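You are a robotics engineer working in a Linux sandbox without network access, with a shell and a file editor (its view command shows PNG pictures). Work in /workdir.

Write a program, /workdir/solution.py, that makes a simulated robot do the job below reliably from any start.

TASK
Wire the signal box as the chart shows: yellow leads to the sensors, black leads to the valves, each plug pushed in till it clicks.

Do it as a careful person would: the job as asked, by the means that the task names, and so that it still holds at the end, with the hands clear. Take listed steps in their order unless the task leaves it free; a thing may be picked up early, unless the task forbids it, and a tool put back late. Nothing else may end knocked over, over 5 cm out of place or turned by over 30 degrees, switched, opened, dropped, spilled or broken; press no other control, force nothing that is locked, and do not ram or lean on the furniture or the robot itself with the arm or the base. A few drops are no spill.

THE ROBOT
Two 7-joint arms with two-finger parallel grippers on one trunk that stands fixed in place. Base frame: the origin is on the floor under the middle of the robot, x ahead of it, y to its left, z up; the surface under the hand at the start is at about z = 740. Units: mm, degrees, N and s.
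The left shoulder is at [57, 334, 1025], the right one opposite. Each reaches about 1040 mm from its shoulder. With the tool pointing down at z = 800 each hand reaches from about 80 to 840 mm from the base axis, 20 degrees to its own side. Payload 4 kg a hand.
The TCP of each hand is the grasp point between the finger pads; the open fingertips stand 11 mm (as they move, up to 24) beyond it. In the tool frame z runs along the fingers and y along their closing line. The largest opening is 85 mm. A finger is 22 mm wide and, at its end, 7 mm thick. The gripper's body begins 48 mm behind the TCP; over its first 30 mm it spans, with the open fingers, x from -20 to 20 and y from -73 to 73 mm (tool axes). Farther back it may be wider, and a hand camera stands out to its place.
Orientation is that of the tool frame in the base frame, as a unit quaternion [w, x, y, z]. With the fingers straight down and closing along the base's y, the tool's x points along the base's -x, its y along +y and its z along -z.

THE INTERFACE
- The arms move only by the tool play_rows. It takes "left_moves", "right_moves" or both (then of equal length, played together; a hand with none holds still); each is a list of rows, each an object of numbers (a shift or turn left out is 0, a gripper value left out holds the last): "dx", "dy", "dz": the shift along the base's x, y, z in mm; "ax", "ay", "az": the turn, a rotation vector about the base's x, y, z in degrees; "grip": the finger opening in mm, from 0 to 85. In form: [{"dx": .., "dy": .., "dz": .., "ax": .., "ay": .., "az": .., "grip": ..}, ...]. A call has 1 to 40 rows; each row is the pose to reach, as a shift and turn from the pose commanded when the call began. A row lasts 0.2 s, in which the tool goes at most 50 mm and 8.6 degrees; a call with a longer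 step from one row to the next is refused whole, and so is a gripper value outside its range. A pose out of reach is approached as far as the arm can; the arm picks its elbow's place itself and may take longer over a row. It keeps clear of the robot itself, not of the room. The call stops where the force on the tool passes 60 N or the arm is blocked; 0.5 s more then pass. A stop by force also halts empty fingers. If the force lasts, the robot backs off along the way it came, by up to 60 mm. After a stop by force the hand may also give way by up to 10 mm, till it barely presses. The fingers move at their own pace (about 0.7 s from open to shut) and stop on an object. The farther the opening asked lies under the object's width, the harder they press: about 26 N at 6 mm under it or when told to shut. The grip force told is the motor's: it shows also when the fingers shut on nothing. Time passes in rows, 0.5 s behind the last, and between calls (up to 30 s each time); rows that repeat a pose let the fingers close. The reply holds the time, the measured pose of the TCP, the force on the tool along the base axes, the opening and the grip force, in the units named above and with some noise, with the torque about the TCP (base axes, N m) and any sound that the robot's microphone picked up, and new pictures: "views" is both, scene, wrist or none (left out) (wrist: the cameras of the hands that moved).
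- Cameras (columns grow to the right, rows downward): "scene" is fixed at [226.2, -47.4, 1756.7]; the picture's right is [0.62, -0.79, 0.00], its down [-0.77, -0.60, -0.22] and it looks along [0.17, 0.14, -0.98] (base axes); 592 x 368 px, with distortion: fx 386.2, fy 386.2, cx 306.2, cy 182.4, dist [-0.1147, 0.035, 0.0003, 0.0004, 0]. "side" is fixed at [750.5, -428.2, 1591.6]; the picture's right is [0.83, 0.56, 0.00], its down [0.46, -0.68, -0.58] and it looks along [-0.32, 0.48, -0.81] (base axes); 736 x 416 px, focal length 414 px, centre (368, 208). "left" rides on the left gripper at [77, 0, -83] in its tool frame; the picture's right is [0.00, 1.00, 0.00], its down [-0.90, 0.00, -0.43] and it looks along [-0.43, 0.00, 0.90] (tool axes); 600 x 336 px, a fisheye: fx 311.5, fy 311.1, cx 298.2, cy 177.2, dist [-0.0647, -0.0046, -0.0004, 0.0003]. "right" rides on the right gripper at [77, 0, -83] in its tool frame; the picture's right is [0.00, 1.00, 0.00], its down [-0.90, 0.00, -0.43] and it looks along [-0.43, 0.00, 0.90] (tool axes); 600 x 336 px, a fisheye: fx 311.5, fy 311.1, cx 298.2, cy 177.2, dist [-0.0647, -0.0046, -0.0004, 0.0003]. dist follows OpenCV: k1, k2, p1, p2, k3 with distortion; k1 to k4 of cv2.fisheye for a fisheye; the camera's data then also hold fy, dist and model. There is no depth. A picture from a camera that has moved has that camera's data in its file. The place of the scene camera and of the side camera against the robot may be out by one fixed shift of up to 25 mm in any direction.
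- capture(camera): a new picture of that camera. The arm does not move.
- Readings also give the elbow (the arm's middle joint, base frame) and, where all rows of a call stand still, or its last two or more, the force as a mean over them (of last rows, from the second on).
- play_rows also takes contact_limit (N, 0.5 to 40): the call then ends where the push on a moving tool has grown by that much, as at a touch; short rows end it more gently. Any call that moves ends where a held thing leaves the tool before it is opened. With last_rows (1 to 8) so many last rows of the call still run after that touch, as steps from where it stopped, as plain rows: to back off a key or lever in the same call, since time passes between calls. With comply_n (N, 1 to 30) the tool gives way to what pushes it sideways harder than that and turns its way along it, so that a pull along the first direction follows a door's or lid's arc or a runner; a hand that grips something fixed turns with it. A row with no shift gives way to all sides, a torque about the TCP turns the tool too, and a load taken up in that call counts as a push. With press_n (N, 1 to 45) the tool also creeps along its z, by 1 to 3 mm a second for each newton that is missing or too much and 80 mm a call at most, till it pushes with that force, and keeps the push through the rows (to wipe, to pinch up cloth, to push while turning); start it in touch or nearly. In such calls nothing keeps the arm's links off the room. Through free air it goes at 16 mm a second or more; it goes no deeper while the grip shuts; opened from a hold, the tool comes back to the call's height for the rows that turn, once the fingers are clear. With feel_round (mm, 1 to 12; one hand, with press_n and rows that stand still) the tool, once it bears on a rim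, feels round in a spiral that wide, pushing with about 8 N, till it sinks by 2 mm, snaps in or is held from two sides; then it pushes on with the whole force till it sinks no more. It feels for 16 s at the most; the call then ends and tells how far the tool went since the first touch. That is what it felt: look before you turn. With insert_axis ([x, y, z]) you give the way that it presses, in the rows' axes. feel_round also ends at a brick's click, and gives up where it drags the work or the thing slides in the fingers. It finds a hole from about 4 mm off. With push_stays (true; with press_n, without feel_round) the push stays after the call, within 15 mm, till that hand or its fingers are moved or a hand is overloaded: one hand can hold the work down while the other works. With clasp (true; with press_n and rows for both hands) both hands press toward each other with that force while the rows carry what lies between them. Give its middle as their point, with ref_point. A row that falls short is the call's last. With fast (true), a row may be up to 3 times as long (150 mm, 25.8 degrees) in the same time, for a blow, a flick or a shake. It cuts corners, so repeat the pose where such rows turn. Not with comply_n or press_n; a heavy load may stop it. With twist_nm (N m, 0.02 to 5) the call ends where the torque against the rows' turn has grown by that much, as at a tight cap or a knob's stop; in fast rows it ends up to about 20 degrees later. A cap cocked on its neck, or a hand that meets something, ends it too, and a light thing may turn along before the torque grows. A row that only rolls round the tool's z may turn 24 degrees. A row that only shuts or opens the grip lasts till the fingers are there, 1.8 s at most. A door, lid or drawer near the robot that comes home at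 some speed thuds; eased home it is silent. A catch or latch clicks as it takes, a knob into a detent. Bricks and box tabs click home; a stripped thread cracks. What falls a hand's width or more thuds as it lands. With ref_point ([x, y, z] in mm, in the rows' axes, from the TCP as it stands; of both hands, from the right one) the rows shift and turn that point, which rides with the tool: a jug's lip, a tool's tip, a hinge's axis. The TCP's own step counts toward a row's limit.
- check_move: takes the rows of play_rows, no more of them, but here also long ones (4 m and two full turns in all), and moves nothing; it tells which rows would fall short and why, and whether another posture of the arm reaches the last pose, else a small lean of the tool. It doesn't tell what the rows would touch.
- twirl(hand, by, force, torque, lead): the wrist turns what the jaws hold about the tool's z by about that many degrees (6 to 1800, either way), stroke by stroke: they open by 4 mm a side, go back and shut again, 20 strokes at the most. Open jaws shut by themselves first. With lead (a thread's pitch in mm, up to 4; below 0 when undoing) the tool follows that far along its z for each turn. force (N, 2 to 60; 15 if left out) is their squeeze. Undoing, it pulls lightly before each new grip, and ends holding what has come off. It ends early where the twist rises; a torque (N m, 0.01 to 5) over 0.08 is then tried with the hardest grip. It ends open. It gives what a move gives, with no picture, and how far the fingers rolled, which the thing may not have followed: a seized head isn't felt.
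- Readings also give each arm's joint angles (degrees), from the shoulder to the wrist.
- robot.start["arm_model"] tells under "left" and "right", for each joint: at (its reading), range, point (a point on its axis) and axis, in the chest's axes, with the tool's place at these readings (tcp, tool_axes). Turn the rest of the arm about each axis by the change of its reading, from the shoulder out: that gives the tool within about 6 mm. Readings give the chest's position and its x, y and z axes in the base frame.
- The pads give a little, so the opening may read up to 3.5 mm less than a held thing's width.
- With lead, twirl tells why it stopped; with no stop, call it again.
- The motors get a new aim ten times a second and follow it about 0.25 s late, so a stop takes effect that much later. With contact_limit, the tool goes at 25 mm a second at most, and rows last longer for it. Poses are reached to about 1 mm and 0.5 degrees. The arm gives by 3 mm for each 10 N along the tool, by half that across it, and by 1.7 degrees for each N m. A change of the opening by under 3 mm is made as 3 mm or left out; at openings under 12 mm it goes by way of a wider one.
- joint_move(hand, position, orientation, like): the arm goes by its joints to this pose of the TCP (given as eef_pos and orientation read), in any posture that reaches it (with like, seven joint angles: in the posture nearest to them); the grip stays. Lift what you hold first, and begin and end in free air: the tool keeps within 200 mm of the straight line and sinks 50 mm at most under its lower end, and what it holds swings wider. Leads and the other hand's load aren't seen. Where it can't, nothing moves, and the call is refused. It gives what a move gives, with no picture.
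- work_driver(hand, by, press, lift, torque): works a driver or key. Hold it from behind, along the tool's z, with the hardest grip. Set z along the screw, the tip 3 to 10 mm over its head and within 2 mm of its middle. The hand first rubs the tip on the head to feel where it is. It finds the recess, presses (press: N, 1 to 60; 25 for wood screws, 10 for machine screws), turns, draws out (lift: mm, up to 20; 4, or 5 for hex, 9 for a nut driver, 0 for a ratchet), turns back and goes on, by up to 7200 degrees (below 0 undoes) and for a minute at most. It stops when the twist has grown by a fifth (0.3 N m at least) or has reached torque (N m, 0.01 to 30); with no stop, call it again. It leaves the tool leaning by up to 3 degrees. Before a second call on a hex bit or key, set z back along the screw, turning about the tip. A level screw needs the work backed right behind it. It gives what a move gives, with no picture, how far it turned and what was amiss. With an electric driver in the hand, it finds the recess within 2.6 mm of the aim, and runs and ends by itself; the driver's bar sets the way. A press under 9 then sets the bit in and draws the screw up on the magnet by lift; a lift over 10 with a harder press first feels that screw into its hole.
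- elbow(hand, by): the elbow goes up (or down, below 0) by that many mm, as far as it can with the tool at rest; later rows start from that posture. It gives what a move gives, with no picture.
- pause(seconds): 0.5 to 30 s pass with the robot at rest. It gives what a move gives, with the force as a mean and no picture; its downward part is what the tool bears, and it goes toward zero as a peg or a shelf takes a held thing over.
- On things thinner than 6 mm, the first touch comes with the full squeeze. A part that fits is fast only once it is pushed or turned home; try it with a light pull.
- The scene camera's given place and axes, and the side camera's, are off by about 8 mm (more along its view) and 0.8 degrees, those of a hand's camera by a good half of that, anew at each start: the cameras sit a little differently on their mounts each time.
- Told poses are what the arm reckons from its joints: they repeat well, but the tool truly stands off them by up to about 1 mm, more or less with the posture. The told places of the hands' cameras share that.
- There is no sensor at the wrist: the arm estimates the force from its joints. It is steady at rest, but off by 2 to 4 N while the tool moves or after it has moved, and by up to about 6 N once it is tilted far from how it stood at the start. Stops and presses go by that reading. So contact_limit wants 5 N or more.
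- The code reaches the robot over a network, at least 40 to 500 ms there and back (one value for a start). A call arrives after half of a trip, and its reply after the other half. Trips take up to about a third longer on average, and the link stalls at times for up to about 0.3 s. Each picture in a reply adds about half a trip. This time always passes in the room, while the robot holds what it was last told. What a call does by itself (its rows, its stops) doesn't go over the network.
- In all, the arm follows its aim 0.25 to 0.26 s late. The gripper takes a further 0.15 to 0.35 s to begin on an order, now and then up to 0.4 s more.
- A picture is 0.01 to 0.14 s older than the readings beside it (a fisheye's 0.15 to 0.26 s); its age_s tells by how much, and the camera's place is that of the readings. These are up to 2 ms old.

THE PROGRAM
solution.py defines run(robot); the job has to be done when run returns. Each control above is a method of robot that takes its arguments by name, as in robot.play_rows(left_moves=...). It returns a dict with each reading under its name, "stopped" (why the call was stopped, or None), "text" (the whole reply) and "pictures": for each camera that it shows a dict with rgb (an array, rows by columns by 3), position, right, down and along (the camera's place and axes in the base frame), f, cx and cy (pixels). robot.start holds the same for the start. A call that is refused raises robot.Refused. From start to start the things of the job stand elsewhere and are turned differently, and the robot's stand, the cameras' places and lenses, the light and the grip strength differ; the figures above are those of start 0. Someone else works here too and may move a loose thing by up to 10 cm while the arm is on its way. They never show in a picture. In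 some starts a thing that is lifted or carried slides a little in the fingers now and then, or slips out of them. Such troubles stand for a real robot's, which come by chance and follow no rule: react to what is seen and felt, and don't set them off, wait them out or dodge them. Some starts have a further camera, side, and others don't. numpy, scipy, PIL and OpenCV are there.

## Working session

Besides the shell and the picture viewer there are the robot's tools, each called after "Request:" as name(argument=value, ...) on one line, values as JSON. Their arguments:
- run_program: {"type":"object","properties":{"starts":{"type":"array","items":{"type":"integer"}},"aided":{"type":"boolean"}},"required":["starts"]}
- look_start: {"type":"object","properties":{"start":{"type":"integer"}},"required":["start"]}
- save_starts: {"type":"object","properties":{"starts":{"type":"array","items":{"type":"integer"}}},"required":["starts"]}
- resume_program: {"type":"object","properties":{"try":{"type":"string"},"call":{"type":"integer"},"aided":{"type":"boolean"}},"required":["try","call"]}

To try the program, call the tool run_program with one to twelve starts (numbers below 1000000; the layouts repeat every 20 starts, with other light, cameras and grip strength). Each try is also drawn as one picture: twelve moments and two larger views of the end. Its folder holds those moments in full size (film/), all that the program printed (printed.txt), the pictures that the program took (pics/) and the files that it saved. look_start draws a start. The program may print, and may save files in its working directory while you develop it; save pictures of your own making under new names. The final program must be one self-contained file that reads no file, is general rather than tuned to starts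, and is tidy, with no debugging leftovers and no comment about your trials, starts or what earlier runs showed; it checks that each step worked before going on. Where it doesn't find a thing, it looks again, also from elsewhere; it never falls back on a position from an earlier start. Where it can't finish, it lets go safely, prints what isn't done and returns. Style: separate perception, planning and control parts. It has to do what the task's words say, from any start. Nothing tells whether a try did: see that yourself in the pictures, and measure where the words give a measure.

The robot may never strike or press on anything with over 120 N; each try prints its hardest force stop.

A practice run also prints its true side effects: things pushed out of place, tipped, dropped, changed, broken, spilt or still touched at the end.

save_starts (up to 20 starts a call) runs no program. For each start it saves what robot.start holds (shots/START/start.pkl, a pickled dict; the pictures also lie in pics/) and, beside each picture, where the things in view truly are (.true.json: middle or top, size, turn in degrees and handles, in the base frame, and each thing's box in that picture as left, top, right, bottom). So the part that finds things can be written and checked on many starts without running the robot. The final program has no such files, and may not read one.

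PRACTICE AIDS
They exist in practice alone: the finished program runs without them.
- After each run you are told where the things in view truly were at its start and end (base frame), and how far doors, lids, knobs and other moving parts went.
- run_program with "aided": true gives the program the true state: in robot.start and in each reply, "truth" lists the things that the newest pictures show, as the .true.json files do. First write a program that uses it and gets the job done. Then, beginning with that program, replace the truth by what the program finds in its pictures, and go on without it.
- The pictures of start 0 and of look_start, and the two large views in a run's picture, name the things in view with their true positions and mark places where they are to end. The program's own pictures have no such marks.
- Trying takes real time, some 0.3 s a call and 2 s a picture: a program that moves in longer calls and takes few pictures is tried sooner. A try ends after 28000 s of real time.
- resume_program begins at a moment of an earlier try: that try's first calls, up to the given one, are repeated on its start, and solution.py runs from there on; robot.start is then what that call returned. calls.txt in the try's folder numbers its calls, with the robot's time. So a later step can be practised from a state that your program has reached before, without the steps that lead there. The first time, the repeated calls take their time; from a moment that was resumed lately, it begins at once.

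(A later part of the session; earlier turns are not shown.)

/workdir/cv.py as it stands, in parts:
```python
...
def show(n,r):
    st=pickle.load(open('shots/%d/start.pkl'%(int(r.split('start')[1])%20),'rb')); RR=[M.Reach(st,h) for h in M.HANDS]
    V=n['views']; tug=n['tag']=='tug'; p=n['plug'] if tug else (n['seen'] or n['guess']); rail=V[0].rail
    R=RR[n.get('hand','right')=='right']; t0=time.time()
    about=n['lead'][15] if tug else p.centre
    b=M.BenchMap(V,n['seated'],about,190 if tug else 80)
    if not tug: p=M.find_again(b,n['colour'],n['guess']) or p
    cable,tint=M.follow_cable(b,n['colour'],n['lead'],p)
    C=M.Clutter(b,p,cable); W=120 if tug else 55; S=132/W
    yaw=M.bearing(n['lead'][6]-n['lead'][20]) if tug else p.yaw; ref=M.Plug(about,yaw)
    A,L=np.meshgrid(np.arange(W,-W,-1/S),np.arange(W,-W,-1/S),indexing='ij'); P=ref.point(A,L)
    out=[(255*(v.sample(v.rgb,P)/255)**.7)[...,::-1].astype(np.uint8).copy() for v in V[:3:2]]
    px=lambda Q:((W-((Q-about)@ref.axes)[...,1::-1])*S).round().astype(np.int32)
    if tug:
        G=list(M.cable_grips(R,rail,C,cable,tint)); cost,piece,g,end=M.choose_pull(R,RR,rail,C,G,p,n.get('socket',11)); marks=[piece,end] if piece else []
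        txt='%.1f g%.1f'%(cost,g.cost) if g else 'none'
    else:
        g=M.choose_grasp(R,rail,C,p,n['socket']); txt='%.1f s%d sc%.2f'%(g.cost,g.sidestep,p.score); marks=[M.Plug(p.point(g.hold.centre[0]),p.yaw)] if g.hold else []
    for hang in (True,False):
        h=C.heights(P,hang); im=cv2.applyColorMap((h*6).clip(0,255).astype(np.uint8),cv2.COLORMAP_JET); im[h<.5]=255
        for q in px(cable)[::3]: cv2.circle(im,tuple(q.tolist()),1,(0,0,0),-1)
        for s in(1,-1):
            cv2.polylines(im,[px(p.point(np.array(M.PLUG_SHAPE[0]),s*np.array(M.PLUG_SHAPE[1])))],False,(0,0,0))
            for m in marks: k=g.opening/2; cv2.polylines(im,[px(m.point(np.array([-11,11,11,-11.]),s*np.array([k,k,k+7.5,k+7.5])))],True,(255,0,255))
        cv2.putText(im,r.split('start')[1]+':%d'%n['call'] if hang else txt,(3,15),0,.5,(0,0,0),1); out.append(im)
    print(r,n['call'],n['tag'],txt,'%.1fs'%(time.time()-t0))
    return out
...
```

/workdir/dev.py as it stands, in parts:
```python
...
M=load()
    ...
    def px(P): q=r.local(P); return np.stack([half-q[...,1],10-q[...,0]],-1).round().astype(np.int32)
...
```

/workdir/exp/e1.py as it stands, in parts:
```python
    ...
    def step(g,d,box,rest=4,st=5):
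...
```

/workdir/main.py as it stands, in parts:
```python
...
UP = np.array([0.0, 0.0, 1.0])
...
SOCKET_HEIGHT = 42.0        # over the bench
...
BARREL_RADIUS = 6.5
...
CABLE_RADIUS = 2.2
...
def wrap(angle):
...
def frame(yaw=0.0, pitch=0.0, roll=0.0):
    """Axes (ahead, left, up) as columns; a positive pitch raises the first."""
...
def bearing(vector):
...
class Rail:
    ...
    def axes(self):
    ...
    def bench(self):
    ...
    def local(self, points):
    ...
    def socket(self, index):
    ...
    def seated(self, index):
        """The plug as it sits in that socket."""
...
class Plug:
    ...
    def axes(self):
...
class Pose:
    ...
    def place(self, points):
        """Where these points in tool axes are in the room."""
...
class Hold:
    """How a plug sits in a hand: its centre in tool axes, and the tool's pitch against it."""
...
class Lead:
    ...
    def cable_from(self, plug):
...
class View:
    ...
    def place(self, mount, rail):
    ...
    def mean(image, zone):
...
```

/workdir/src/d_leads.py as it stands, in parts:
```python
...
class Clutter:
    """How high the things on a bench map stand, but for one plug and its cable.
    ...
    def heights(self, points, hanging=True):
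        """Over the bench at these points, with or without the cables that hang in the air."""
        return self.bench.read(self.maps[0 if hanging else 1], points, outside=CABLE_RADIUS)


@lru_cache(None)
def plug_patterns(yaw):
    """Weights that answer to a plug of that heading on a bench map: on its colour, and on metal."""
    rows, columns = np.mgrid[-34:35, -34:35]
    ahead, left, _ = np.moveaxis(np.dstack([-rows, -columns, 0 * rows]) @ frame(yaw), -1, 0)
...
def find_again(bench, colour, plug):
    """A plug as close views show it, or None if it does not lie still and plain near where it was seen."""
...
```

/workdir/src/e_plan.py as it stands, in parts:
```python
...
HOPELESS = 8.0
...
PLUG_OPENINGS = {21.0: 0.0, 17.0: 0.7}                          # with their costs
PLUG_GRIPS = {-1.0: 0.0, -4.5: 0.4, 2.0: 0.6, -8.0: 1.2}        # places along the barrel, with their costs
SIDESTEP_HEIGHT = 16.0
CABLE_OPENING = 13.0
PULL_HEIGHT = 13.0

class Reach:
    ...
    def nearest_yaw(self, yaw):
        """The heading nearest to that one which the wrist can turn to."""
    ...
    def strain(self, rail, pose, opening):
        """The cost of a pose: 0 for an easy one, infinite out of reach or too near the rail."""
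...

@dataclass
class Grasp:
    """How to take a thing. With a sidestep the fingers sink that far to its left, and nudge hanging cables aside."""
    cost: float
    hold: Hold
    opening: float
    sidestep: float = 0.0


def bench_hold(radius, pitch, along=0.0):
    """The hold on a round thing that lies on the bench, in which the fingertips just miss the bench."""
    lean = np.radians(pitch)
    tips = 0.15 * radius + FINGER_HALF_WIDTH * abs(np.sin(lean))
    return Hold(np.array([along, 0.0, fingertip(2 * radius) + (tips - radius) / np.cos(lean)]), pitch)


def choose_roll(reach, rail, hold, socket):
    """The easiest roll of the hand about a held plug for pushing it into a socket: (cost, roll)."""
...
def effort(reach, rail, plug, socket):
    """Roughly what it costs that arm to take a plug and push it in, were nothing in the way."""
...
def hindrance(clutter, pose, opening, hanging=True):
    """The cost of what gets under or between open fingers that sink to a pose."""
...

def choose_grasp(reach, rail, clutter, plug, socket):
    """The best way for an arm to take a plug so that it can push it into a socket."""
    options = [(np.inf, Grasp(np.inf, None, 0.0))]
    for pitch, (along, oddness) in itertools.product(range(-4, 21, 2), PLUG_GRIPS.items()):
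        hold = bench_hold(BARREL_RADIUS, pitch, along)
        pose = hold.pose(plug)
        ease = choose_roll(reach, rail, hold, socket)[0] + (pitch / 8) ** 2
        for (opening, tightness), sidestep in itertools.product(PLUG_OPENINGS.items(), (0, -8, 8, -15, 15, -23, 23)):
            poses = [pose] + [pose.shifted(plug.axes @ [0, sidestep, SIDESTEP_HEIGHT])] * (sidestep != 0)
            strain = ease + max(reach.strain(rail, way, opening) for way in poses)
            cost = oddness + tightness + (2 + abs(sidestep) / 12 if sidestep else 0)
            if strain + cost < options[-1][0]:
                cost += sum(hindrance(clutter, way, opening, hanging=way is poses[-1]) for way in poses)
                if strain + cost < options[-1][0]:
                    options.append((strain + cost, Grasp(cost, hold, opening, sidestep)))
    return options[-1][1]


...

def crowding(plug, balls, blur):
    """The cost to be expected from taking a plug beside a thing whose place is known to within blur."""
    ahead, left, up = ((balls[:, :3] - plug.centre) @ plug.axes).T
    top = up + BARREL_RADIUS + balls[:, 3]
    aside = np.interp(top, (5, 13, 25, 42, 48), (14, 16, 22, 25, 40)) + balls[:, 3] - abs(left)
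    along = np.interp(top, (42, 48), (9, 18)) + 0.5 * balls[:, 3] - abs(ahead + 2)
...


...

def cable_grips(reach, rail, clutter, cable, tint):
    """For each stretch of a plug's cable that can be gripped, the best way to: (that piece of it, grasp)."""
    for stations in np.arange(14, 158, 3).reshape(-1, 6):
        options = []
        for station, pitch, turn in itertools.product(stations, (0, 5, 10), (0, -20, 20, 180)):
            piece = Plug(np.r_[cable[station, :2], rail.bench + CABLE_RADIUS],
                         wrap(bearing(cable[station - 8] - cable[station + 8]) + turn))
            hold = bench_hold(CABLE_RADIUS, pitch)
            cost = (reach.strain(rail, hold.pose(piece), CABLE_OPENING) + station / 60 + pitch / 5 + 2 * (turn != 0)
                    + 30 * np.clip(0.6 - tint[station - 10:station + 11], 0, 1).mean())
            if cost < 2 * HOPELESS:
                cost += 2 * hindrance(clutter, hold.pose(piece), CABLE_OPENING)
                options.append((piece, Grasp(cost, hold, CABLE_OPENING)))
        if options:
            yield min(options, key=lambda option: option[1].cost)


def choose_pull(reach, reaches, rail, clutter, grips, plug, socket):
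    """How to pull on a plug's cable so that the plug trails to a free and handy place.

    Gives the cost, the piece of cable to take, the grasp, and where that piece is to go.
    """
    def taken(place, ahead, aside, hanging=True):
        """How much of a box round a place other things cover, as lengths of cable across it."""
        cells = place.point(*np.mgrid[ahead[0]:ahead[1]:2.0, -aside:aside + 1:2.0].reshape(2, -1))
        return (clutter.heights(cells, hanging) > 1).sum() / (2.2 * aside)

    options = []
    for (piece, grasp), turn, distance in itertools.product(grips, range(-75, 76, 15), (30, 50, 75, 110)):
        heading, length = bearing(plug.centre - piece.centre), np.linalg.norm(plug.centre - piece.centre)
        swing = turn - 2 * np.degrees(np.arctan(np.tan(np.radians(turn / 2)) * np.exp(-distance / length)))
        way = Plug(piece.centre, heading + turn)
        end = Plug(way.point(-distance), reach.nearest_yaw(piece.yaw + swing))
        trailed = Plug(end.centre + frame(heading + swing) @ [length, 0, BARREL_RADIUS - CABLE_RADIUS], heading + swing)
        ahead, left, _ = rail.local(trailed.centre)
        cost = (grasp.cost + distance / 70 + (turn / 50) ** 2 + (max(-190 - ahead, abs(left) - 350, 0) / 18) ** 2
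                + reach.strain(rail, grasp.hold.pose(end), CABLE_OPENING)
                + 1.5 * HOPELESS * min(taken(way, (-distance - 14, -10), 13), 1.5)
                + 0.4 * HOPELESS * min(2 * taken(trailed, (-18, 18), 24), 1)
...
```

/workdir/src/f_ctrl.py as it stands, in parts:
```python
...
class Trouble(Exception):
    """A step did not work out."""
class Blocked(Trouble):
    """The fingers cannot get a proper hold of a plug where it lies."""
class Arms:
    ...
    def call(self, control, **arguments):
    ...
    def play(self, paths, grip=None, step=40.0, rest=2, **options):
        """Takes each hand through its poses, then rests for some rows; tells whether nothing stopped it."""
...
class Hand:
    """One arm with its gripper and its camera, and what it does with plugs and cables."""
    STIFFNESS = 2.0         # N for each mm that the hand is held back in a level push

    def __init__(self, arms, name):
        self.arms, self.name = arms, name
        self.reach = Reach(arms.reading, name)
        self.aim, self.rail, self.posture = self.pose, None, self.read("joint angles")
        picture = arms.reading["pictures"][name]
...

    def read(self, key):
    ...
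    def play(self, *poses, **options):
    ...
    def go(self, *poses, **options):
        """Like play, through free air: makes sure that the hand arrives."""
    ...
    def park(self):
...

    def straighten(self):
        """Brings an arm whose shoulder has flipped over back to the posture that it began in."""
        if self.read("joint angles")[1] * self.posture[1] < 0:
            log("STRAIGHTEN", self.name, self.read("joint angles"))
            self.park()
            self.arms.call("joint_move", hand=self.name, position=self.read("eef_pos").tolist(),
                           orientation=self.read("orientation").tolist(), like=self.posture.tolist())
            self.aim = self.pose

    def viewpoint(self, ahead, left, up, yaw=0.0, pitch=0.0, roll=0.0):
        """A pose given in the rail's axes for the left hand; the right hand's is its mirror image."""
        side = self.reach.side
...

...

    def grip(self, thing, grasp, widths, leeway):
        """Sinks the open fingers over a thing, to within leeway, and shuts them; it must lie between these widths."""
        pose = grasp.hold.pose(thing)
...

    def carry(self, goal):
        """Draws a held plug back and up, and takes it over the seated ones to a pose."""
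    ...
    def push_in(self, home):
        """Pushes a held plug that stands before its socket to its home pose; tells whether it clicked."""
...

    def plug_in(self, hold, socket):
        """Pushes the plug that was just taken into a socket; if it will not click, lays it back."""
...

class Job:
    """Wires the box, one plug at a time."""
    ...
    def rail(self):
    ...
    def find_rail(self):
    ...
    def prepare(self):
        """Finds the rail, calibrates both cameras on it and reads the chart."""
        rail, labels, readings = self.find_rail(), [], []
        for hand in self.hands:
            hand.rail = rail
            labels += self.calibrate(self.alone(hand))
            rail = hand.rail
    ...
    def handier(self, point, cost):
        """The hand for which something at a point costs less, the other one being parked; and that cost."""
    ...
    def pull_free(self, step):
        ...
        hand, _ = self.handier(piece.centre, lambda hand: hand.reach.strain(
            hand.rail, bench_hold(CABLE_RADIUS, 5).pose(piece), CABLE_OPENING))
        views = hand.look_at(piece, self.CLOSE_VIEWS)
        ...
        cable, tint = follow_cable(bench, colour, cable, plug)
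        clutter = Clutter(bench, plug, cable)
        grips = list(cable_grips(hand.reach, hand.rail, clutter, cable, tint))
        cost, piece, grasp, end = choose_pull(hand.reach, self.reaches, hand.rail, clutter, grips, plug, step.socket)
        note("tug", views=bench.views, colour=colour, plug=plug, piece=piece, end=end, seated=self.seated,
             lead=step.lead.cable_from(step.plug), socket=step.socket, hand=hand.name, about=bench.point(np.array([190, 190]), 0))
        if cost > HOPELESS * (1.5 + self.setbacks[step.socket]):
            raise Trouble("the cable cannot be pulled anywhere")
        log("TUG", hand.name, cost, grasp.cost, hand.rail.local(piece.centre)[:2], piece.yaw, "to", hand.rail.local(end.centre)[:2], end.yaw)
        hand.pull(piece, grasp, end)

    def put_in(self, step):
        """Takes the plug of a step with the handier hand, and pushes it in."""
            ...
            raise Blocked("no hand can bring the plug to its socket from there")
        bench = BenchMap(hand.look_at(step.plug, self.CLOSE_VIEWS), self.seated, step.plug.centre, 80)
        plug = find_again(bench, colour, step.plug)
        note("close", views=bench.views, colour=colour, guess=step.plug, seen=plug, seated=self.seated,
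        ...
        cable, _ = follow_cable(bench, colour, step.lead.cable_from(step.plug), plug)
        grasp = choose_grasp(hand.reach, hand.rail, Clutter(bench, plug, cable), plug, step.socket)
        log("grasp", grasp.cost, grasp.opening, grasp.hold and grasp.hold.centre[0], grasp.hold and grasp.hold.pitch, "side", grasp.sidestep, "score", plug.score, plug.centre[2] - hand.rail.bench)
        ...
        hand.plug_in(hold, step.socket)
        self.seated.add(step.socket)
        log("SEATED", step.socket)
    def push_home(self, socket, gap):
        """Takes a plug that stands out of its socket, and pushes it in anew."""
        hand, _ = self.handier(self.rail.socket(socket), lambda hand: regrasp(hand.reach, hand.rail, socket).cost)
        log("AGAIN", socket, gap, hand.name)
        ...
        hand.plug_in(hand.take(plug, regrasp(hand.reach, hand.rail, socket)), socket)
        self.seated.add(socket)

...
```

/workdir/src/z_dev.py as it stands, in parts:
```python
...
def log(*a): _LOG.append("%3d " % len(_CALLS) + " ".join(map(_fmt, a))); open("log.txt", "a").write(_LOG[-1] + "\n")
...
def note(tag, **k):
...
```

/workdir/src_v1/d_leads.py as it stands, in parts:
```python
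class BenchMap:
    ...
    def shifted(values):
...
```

View /workdir/tmp/a.png

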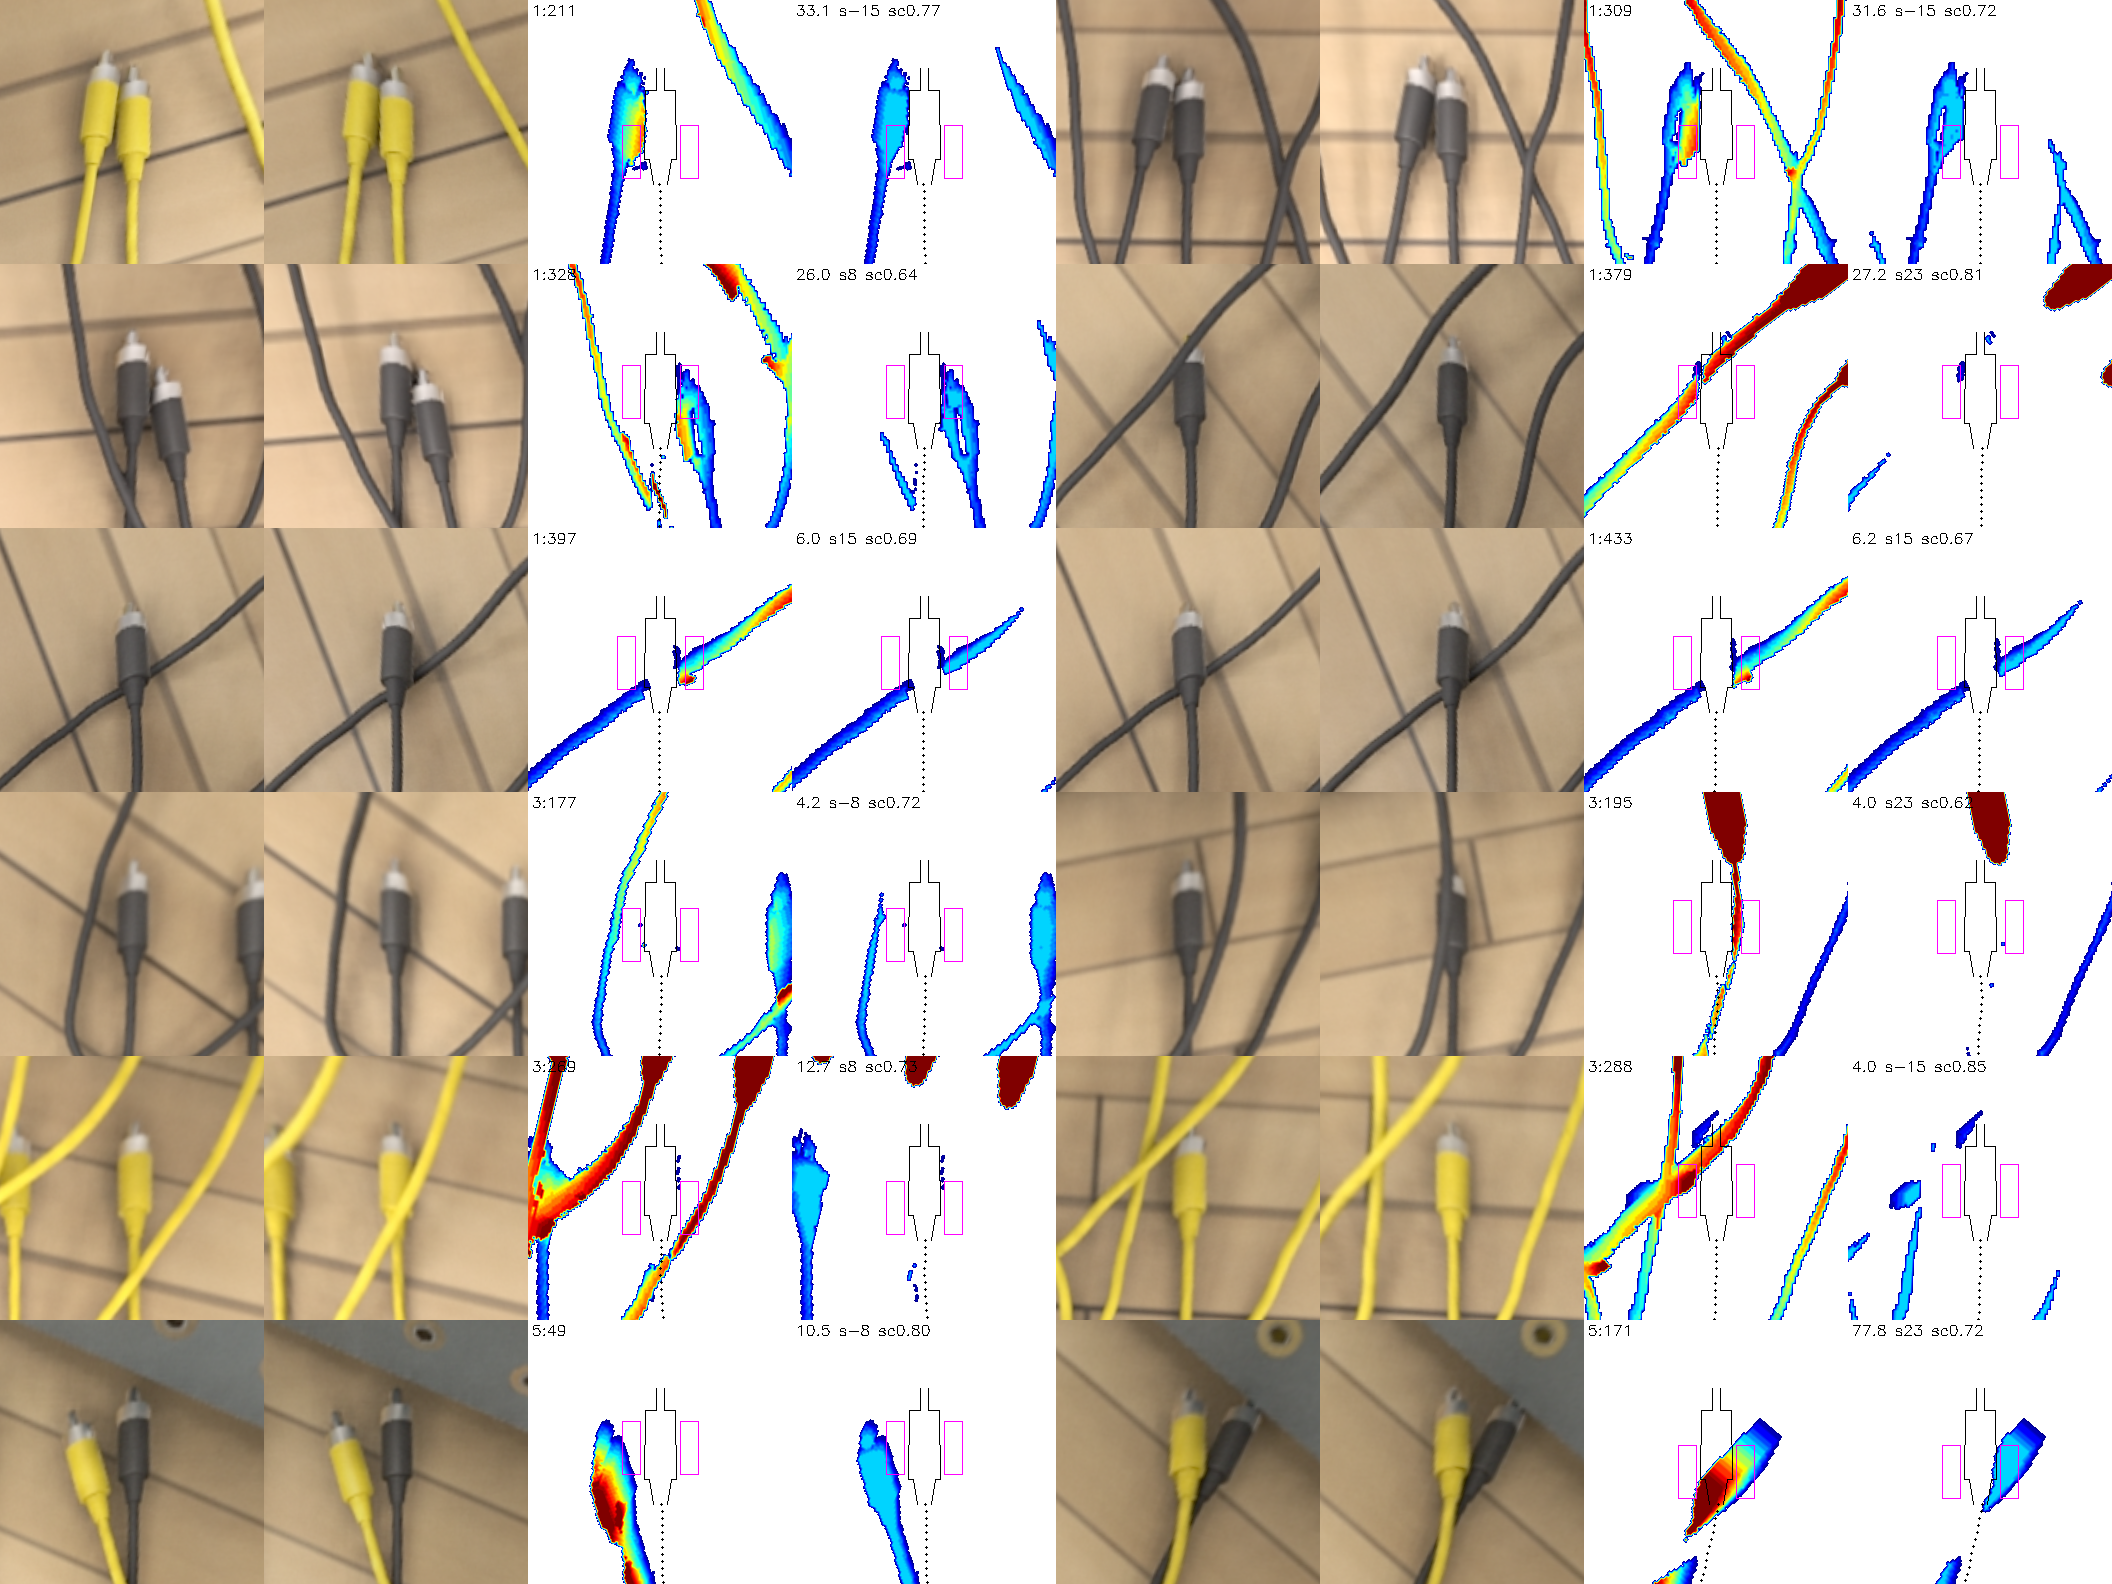

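```bash
cd /workdir && cp -r src src_v2 && python - <<'E'
def sub(f,a,b):
    s=open(f).read(); assert s.count(a)==1,(f,a,s.count(a)); open(f,'w').write(s.replace(a,b))
def between(f,a,b,new):
    s=open(f).read(); i=s.index(a); j=s.index(b,i); open(f,'w').write(s[:i]+new+s[j:])
d='src/d_leads.py'; c='src/f_ctrl.py'; e='src/e_plan.py'
sub(d,'''outside=CABLE_RADIUS)
''','''outside=CABLE_RADIUS)

    def cover(self, place, ahead, aside, hanging=True):
        """How much of a box round a place is taken, as lengths of cable across it."""
        cells = place.point(*np.mgrid[ahead[0]:ahead[1]:2.0, -aside:aside + 1:2.0].reshape(2, -1))
        return (self.heights(cells, hanging) > 1).sum() / (2.2 * aside)
''')
sub(e,'''SIDESTEP_HEIGHT = 16.0
CABLE_OPENING = 13.0
''','''CABLE_OPENINGS = {13.0: 0.0, 9.0: 0.7}
COMB_OPENING = 26.0
SIDESTEP_HEIGHT = 16.0
''')
between(e,'''@dataclass
class Grasp''','def bench_hold','''@dataclass
class Grasp:
    """How to take a thing: the fingers, that far open, come down through the poses of the way and shut at the pose.

    If the way ends elsewhere, they open there and comb along the thing, which pushes its neighbours aside.
    """
    cost: float
    hold: Hold = None
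    pose: Pose = None
    opening: float = None
    way: tuple = ()


''')
between(e,'def choose_grasp','def crowding','''def choose_descent(reach, rail, clutter, pose, openings, limit):
    """The best way down to a pose for less than a limit: (cost, opening, poses).

    With a sidestep the fingers sink beside it, and nudge hanging cables away as they move over.
    """
    best = (limit, None, None)
    for opening, tightness in openings.items():
        if reach.strain(rail, pose, opening) + tightness + hindrance(clutter, pose, opening, hanging=False) > best[0]:
            continue
        for sidestep in (0, -8, 8, -15, 15, -23, 23):
            over = pose.shifted(SIDESTEP_HEIGHT * UP)
            way = (over.shifted(sidestep * pose.tool[:, 1]), over, pose)
            cost = tightness + max(reach.strain(rail, part, opening) for part in way[::2])
            if sidestep:
                cost += 2 + abs(sidestep) / 12 + hindrance(clutter, pose, opening, hanging=False)
            if cost < best[0]:
                cost += hindrance(clutter, way[0] if sidestep else pose, opening)
                best = min(best, (cost, opening, way), key=lambda option: option[0])
    return best


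def choose_grasp(reach, rail, clutter, plug, cable, socket):
    """The best way for an arm to take a plug so that it can push it into a socket; the cost is that of the clutter."""
    landings = [(None, 0.0)]
    for point in (*cable[10:60:7], *plug.point(np.arange(31.0, 70, 7))):
        run = (point - plug.centre) @ plug.axes[:, 0]
        swept = clutter.cover(plug, sorted((run, -12 * np.sign(run))), 7, hanging=False)
        landings.append((point, 2.5 + abs(run) / 40 + min(swept, 2)))
    total, best = np.inf, Grasp(np.inf)
    for (landing, combing), pitch in itertools.product(landings, sorted(range(-4, 21, 2), key=abs)):
        for along, oddness in PLUG_GRIPS.items() if landing is None else [(-1.0, abs(pitch) / 6)]:
            hold = bench_hold(BARREL_RADIUS, pitch, along)
            pose = down = hold.pose(plug)
            ease, openings = choose_roll(reach, rail, hold, socket)[0] + (pitch / 8) ** 2, PLUG_OPENINGS
            if landing is not None:
                down, openings = pose.shifted((landing - plug.point(along)) * [1, 1, 0]), CABLE_OPENINGS
                ease += reach.strain(rail, pose, COMB_OPENING)
            known = ease + combing + oddness
            cost, opening, way = choose_descent(reach, rail, clutter, down, openings, total - known)
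            if way:
                total = known + cost
                best = Grasp(total - ease - reach.strain(rail, down, opening), hold, pose, opening, way)
    return best


def regrasp(reach, rail, socket, gap):
    """The best way for an arm to take a plug that stands out of a socket by a gap."""
    plug, opening = Plug(rail.seated(socket).point(-gap), rail.yaw), max(PLUG_OPENINGS)
    holds = [bench_hold(BARREL_RADIUS, pitch, -1.0) for pitch in (0, 6, 12, 18)]
    costs = [reach.strain(rail, hold.pose(plug), opening) + (hold.pitch / 8) ** 2 for hold in holds]
    hold = holds[np.argmin(costs)]
    pose = hold.pose(plug)
    return Grasp(min(costs), hold, pose, opening, (pose.shifted(SIDESTEP_HEIGHT * UP), pose))


def awkwardness(reaches, rail, clutter, places, socket):
    """Of some (cost, plug, anything), the one that costs least with the plug to be taken from there."""
    def crowded(plug):
        ahead, left, _ = rail.local(plug.centre)
        return ((max(-190 - ahead, abs(left) - 350, 0) / 18) ** 2
                + 0.4 * HOPELESS * min(2 * clutter.cover(plug, (-18, 18), 24), 1)
                + HOPELESS * min(2 * clutter.cover(plug, (-24, 16), 20, hanging=False), 1))

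    places = sorted(((cost + crowded(plug), plug, rest) for cost, plug, rest in places), key=lambda place: place[0])
    places = [(cost + min(3 * HOPELESS, *(effort(reach, rail, plug, socket) for reach in reaches)), plug, rest)
              for cost, plug, rest in places[:60]]
    return min(places, key=lambda place: place[0], default=(np.inf, None, None))


def choose_rest(reach, reaches, rail, clutter, plug, hold, socket):
    """A free place near where it was taken, for laying a held plug down."""
    places = []
    for ahead, left in itertools.product(range(-45, 61, 15), range(-60, 61, 15)):
        rest = Plug(np.r_[plug.point(ahead, left)[:2], rail.bench + BARREL_RADIUS + 1], plug.yaw)
        places.append((np.hypot(ahead, left) / 40 + reach.strain(rail, hold.pose(rest), max(PLUG_OPENINGS)), rest, None))
    return awkwardness(reaches, rail, clutter, places, socket)[1]


''')
s=open(e).read(); s=s[:s.index("def cable_grips")]+'''def cable_grips(reach, rail, clutter, cable, tint):
    """For each stretch of a plug's cable that can be gripped, the best way to: (that piece of it, grasp)."""
    for stations in np.arange(14, 158, 3).reshape(-1, 6):
        best = None, Grasp(2 * HOPELESS)
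        for turn, pitch, station in itertools.product((0, -20, 20, 180), (0, 5, 10), stations):
            piece = Plug(np.r_[cable[station, :2], rail.bench + CABLE_RADIUS],
                         wrap(bearing(cable[station - 8] - cable[station + 8]) + turn))
            hold = bench_hold(CABLE_RADIUS, pitch)
            pose = hold.pose(piece)
            known = (station / 60 + pitch / 5 + 2 * (turn != 0)
                     + 30 * np.clip(0.6 - tint[station - 10:station + 11], 0, 1).mean())
            if known < best[1].cost:
                known += 2 * hindrance(clutter, pose, min(CABLE_OPENINGS), hanging=False)
                cost, opening, way = choose_descent(reach, rail, clutter, pose, CABLE_OPENINGS, best[1].cost - known)
                if way:
                    best = piece, Grasp(known + cost, hold, pose, opening, way)
        if best[0]:
            yield best


def choose_pull(reach, reaches, rail, clutter, grips, plug, socket):
    """How to pull on a plug's cable so that the plug trails to a free and handy place.

    Gives the cost, and the grasp with the pose to pull to.
    """
    options = []
    for (piece, grasp), turn, distance in itertools.product(grips, range(-75, 76, 15), (30, 50, 75, 110)):
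        heading, length = bearing(plug.centre - piece.centre), np.linalg.norm(plug.centre - piece.centre)
        swing = turn - 2 * np.degrees(np.arctan(np.tan(np.radians(turn / 2)) * np.exp(-distance / length)))
        way = Plug(piece.centre, heading + turn)
        end = grasp.hold.pose(Plug(way.point(-distance), reach.nearest_yaw(piece.yaw + swing)))
        trailed = Plug(way.point(-distance) + frame(heading + swing) @ [length, 0, BARREL_RADIUS - CABLE_RADIUS],
                       heading + swing)
        cost = (grasp.cost + distance / 70 + (turn / 50) ** 2 + reach.strain(rail, end, grasp.opening)
                + 1.5 * HOPELESS * min(clutter.cover(way, (-distance - 14, -10), 13), 1.5))
        options.append((cost, trailed, (grasp, end)))
    return awkwardness(reaches, rail, clutter, options, socket)[::2]
'''
open(e,'w').write(s)

between(c,'    def straighten(self)','    def viewpoint','''    def straighten(self):
        """Brings an arm whose shoulder or wrist is wound the other way round into its usual posture."""
        if min(self.read("joint angles")[[1, 6]]) < -10:
            log("STRAIGHTEN", self.name, self.read("joint angles"))
            self.park()
            self.arms.call("joint_move", hand=self.name, position=self.read("eef_pos").tolist(),
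                           orientation=self.read("orientation").tolist(), like=self.POSTURE)
            log(self.read("joint angles"))
            self.aim = self.pose

''')
sub(c,'''        self.aim, self.rail, self.posture = self.pose, None, self.read("joint angles")''','''        self.aim, self.rail = self.pose, None''')
sub(c,'''in a level push
''','''in a level push
    POSTURE = [-70, 35, -90, 85, 35, 90, 160]       # joint angles, with the elbow out
''')
between(c,'    def grip(self','    def carry(','''    def grip(self, grasp, widths, leeway):
        """Brings the fingers down to within leeway and shuts them; what they hold must lie between these widths."""
        self.go(grasp.way[0].shifted(70 * UP), grip=grasp.opening, rest=5 if grasp.opening > 12 else 9)
        self.play(grasp.way[0].shifted(38 * UP), step=16, rest=0)
        self.play(*grasp.way, step=3, contact_limit=8)
        log("down", self.pose.tcp - grasp.way[-1].tcp, self.read("wrist_force"), self.opening)
        if (self.pose.tcp - grasp.way[-1].tcp)[2] > leeway:
            self.let_go(grasp.opening)
            raise Blocked("something is under the fingers")
        if grasp.way[-1] is not grasp.pose:
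            self.play(self.aim, grip=COMB_OPENING, rest=4)
            self.play(grasp.pose, step=3, contact_limit=8)
            log("combed", self.pose.tcp - grasp.pose.tcp, self.read("wrist_force"))
        self.play(self.aim, grip=0, rest=6)
        log("width", self.opening, self.read("grip_force"))
        if not widths[0] < self.opening < widths[1]:
            self.let_go(max(grasp.opening, self.opening + 8))
            raise Blocked("the fingers do not shut on the right thing")

    def let_go(self, opening):
        """Opens the fingers that far, and draws them up clear of everything, wider still lest a cable jams in them."""
        self.play(self.aim, grip=opening, rest=5)
        self.play(self.aim.shifted(16 * UP), step=8, rest=0)
        self.play(self.aim.shifted(UP * (self.rail.bench + 125 - self.aim.tcp[2])), grip=opening + 12, step=10)
        self.aim = self.pose

    def take(self, grasp):
        """Grips a plug by its barrel; gives the hold that came of it."""
        self.grip(grasp, (12.2, 13.5), leeway=3.4)
        centre = (grasp.pose.place(grasp.hold.centre) - self.pose.tcp) @ self.pose.tool
        return Hold(centre * [1, 0, 1], grasp.hold.pitch)

''')
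between(c,'    def plug_in(self','class Job','''    def plug_in(self, hold, socket, rest):
        """Pushes the plug that was just taken into a socket; if it will not click, lays it where rest() says."""
        home = hold.pose(self.rail.seated(socket), choose_roll(self.reach, self.rail, hold, socket)[1])
        try:
            self.carry(home.shifted(-22 * self.rail.axes[:, 0]))
            if not self.push_in(home):
                self.carry(hold.pose(rest()))
                raise Trouble("the plug does not click")
        finally:
            self.let_go(22)

    def pull(self, grasp, end):
        """Grips a piece of cable, lifts it a little and pulls it to another place."""
        self.grip(grasp, (1.5, 5.8), leeway=2.5)
        try:
            self.go(self.aim.shifted(PULL_HEIGHT * UP), end.shifted(PULL_HEIGHT * UP), end.shifted(3 * UP), step=7)
        finally:
            self.let_go(17)


''')
sub(c,'''bench_hold(CABLE_RADIUS, 5).pose(piece), CABLE_OPENING))''','''bench_hold(CABLE_RADIUS, 5).pose(piece), max(CABLE_OPENINGS)))''')
between(c,'        cost, piece, grasp, end = choose_pull','    def put_in','''        cost, pull = choose_pull(hand.reach, self.reaches, hand.rail, clutter, grips, plug, step.socket)
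        note("tug", views=bench.views, colour=colour, plug=plug, seated=self.seated,
             lead=step.lead.cable_from(step.plug), socket=step.socket, hand=hand.name)
        if cost > HOPELESS * (1.5 + self.setbacks[step.socket]):
            raise Trouble("the cable cannot be pulled anywhere")
        log("TUG", hand.name, cost, pull[0].cost, hand.rail.local(pull[0].pose.tcp)[:2], "to", hand.rail.local(pull[1].tcp)[:2])
        hand.pull(*pull)

''')
sub(c,'''self.CLOSE_VIEWS), self.seated, step.plug.centre, 80)
        plug = find_again(bench''','''self.CLOSE_VIEWS), self.seated, step.plug.centre, 110)
        plug = find_again(bench''')
between(c,'        grasp = choose_grasp(hand','        self.seated.add(step.socket)','''        clutter = Clutter(bench, plug, cable)
        grasp = choose_grasp(hand.reach, hand.rail, clutter, plug, cable, step.socket)
        if grasp.hold: log("grasp", grasp.cost, grasp.opening, grasp.hold.centre[0], grasp.hold.pitch, "from", ((grasp.way[0].tcp - grasp.pose.tcp) @ plug.axes)[:2], "score", plug.score, plug.centre[2] - hand.rail.bench)
        if grasp.cost > HOPELESS * (1 + setbacks / 4):
            raise Blocked("there is no room for the fingers")
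        hold = hand.take(grasp)
        self.served.add(step.socket)
        hand.plug_in(hold, step.socket,
                     lambda: choose_rest(hand.reach, self.reaches, hand.rail, clutter, plug, hold, step.socket))
''')
between(c,'        hand, _ = self.handier(self.rail.socket(socket)','        self.seated.add(socket)','''        hand, _ = self.handier(self.rail.socket(socket), lambda hand: regrasp(hand.reach, hand.rail, socket, gap).cost)
        log("AGAIN", socket, gap, hand.name)
        rest = Plug(hand.rail.seated(socket).point(-40, 0, BARREL_RADIUS + 6 - SOCKET_HEIGHT), hand.rail.yaw)
        hand.plug_in(hand.take(regrasp(hand.reach, hand.rail, socket, gap)), socket, lambda: rest)
''')
sub(c,'''        rail, labels, readings = self.find_rail(), [], []
        for hand in self.hands:
''','''        rail, labels, readings = self.find_rail(), [], []
        for hand in self.hands:
            hand.straighten()
''')
E
sh build.sh
python - <<'E'
s=open('/workdir/cv.py').read()
a=s.index("    if tug:\n        G="); b=s.index("    for hang in")
s=s[:a]+'''    if tug:
        G=list(M.cable_grips(R,rail,C,cable,tint)); cost,pull=M.choose_pull(R,RR,rail,C,G,p,n.get('socket',11)); g=pull and pull[0]
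        marks=[(g.way[0],g.opening),(g.pose,g.opening),(pull[1],g.opening)] if pull else []
        txt='%.1f g%.1f'%(cost,g.cost) if g else 'none'
    else:
        g=M.choose_grasp(R,rail,C,p,cable,n['socket']); txt='%.1f p%d sc%.2f'%(g.cost,g.hold.pitch if g.hold else 99,p.score)
        marks=[(g.way[0],g.opening),(g.way[-1],g.opening),(g.pose,g.opening if g.pose is g.way[-1] else M.COMB_OPENING)] if g.hold else []
'''+s[b:]
s=s.replace("for m in marks: k=g.opening/2; cv2.polylines(im,[px(m.point(np.array([-11,11,11,-11.]),s*np.array([k,k,k+7.5,k+7.5])))],True,(255,0,255))",
"for (m,o),col in zip(marks,((0,160,0),(255,0,255),(0,0,255))): k=o/2; cv2.polylines(im,[px(m.place(np.c_[[-11,11,11,-11.],s*np.array([k,k,k+7.5,k+7.5]),[24]*4]))],True,col)")
s=s.replace("190 if tug else 80","190 if tug else 110").replace("W=120 if tug else 55","W=120 if tug else 75")
open('/workdir/cv.py','w').write(s)
E
python cv.py 013_start1:211,309,328,379 013_start3:269 013_start5:49 013_start4:197,216,273,364,383,418
```

```text
013_start1 211 close 4.3 p2 sc0.77 1.7s
013_start1 309 close 3.7 p0 sc0.72 1.7s
013_start1 328 close 4.7 p6 sc0.64 1.4s
013_start1 379 close 4.5 p6 sc0.81 1.1s
013_start3 269 close 5.5 p4 sc0.73 1.4s
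013_start5 49 close 10.5 p18 sc0.80 1.1s
013_start4 197 close 6.9 p2 sc0.47 1.6s
013_start4 216 close 5.2 p2 sc0.68 1.5s
013_start4 273 close 5.2 p4 sc0.64 1.4s
013_start4 364 close 3.7 p0 sc0.71 1.4s
013_start4 383 close 3.7 p0 sc0.57 1.7s
013_start4 418 close 4.2 p4 sc0.71 1.0s
```

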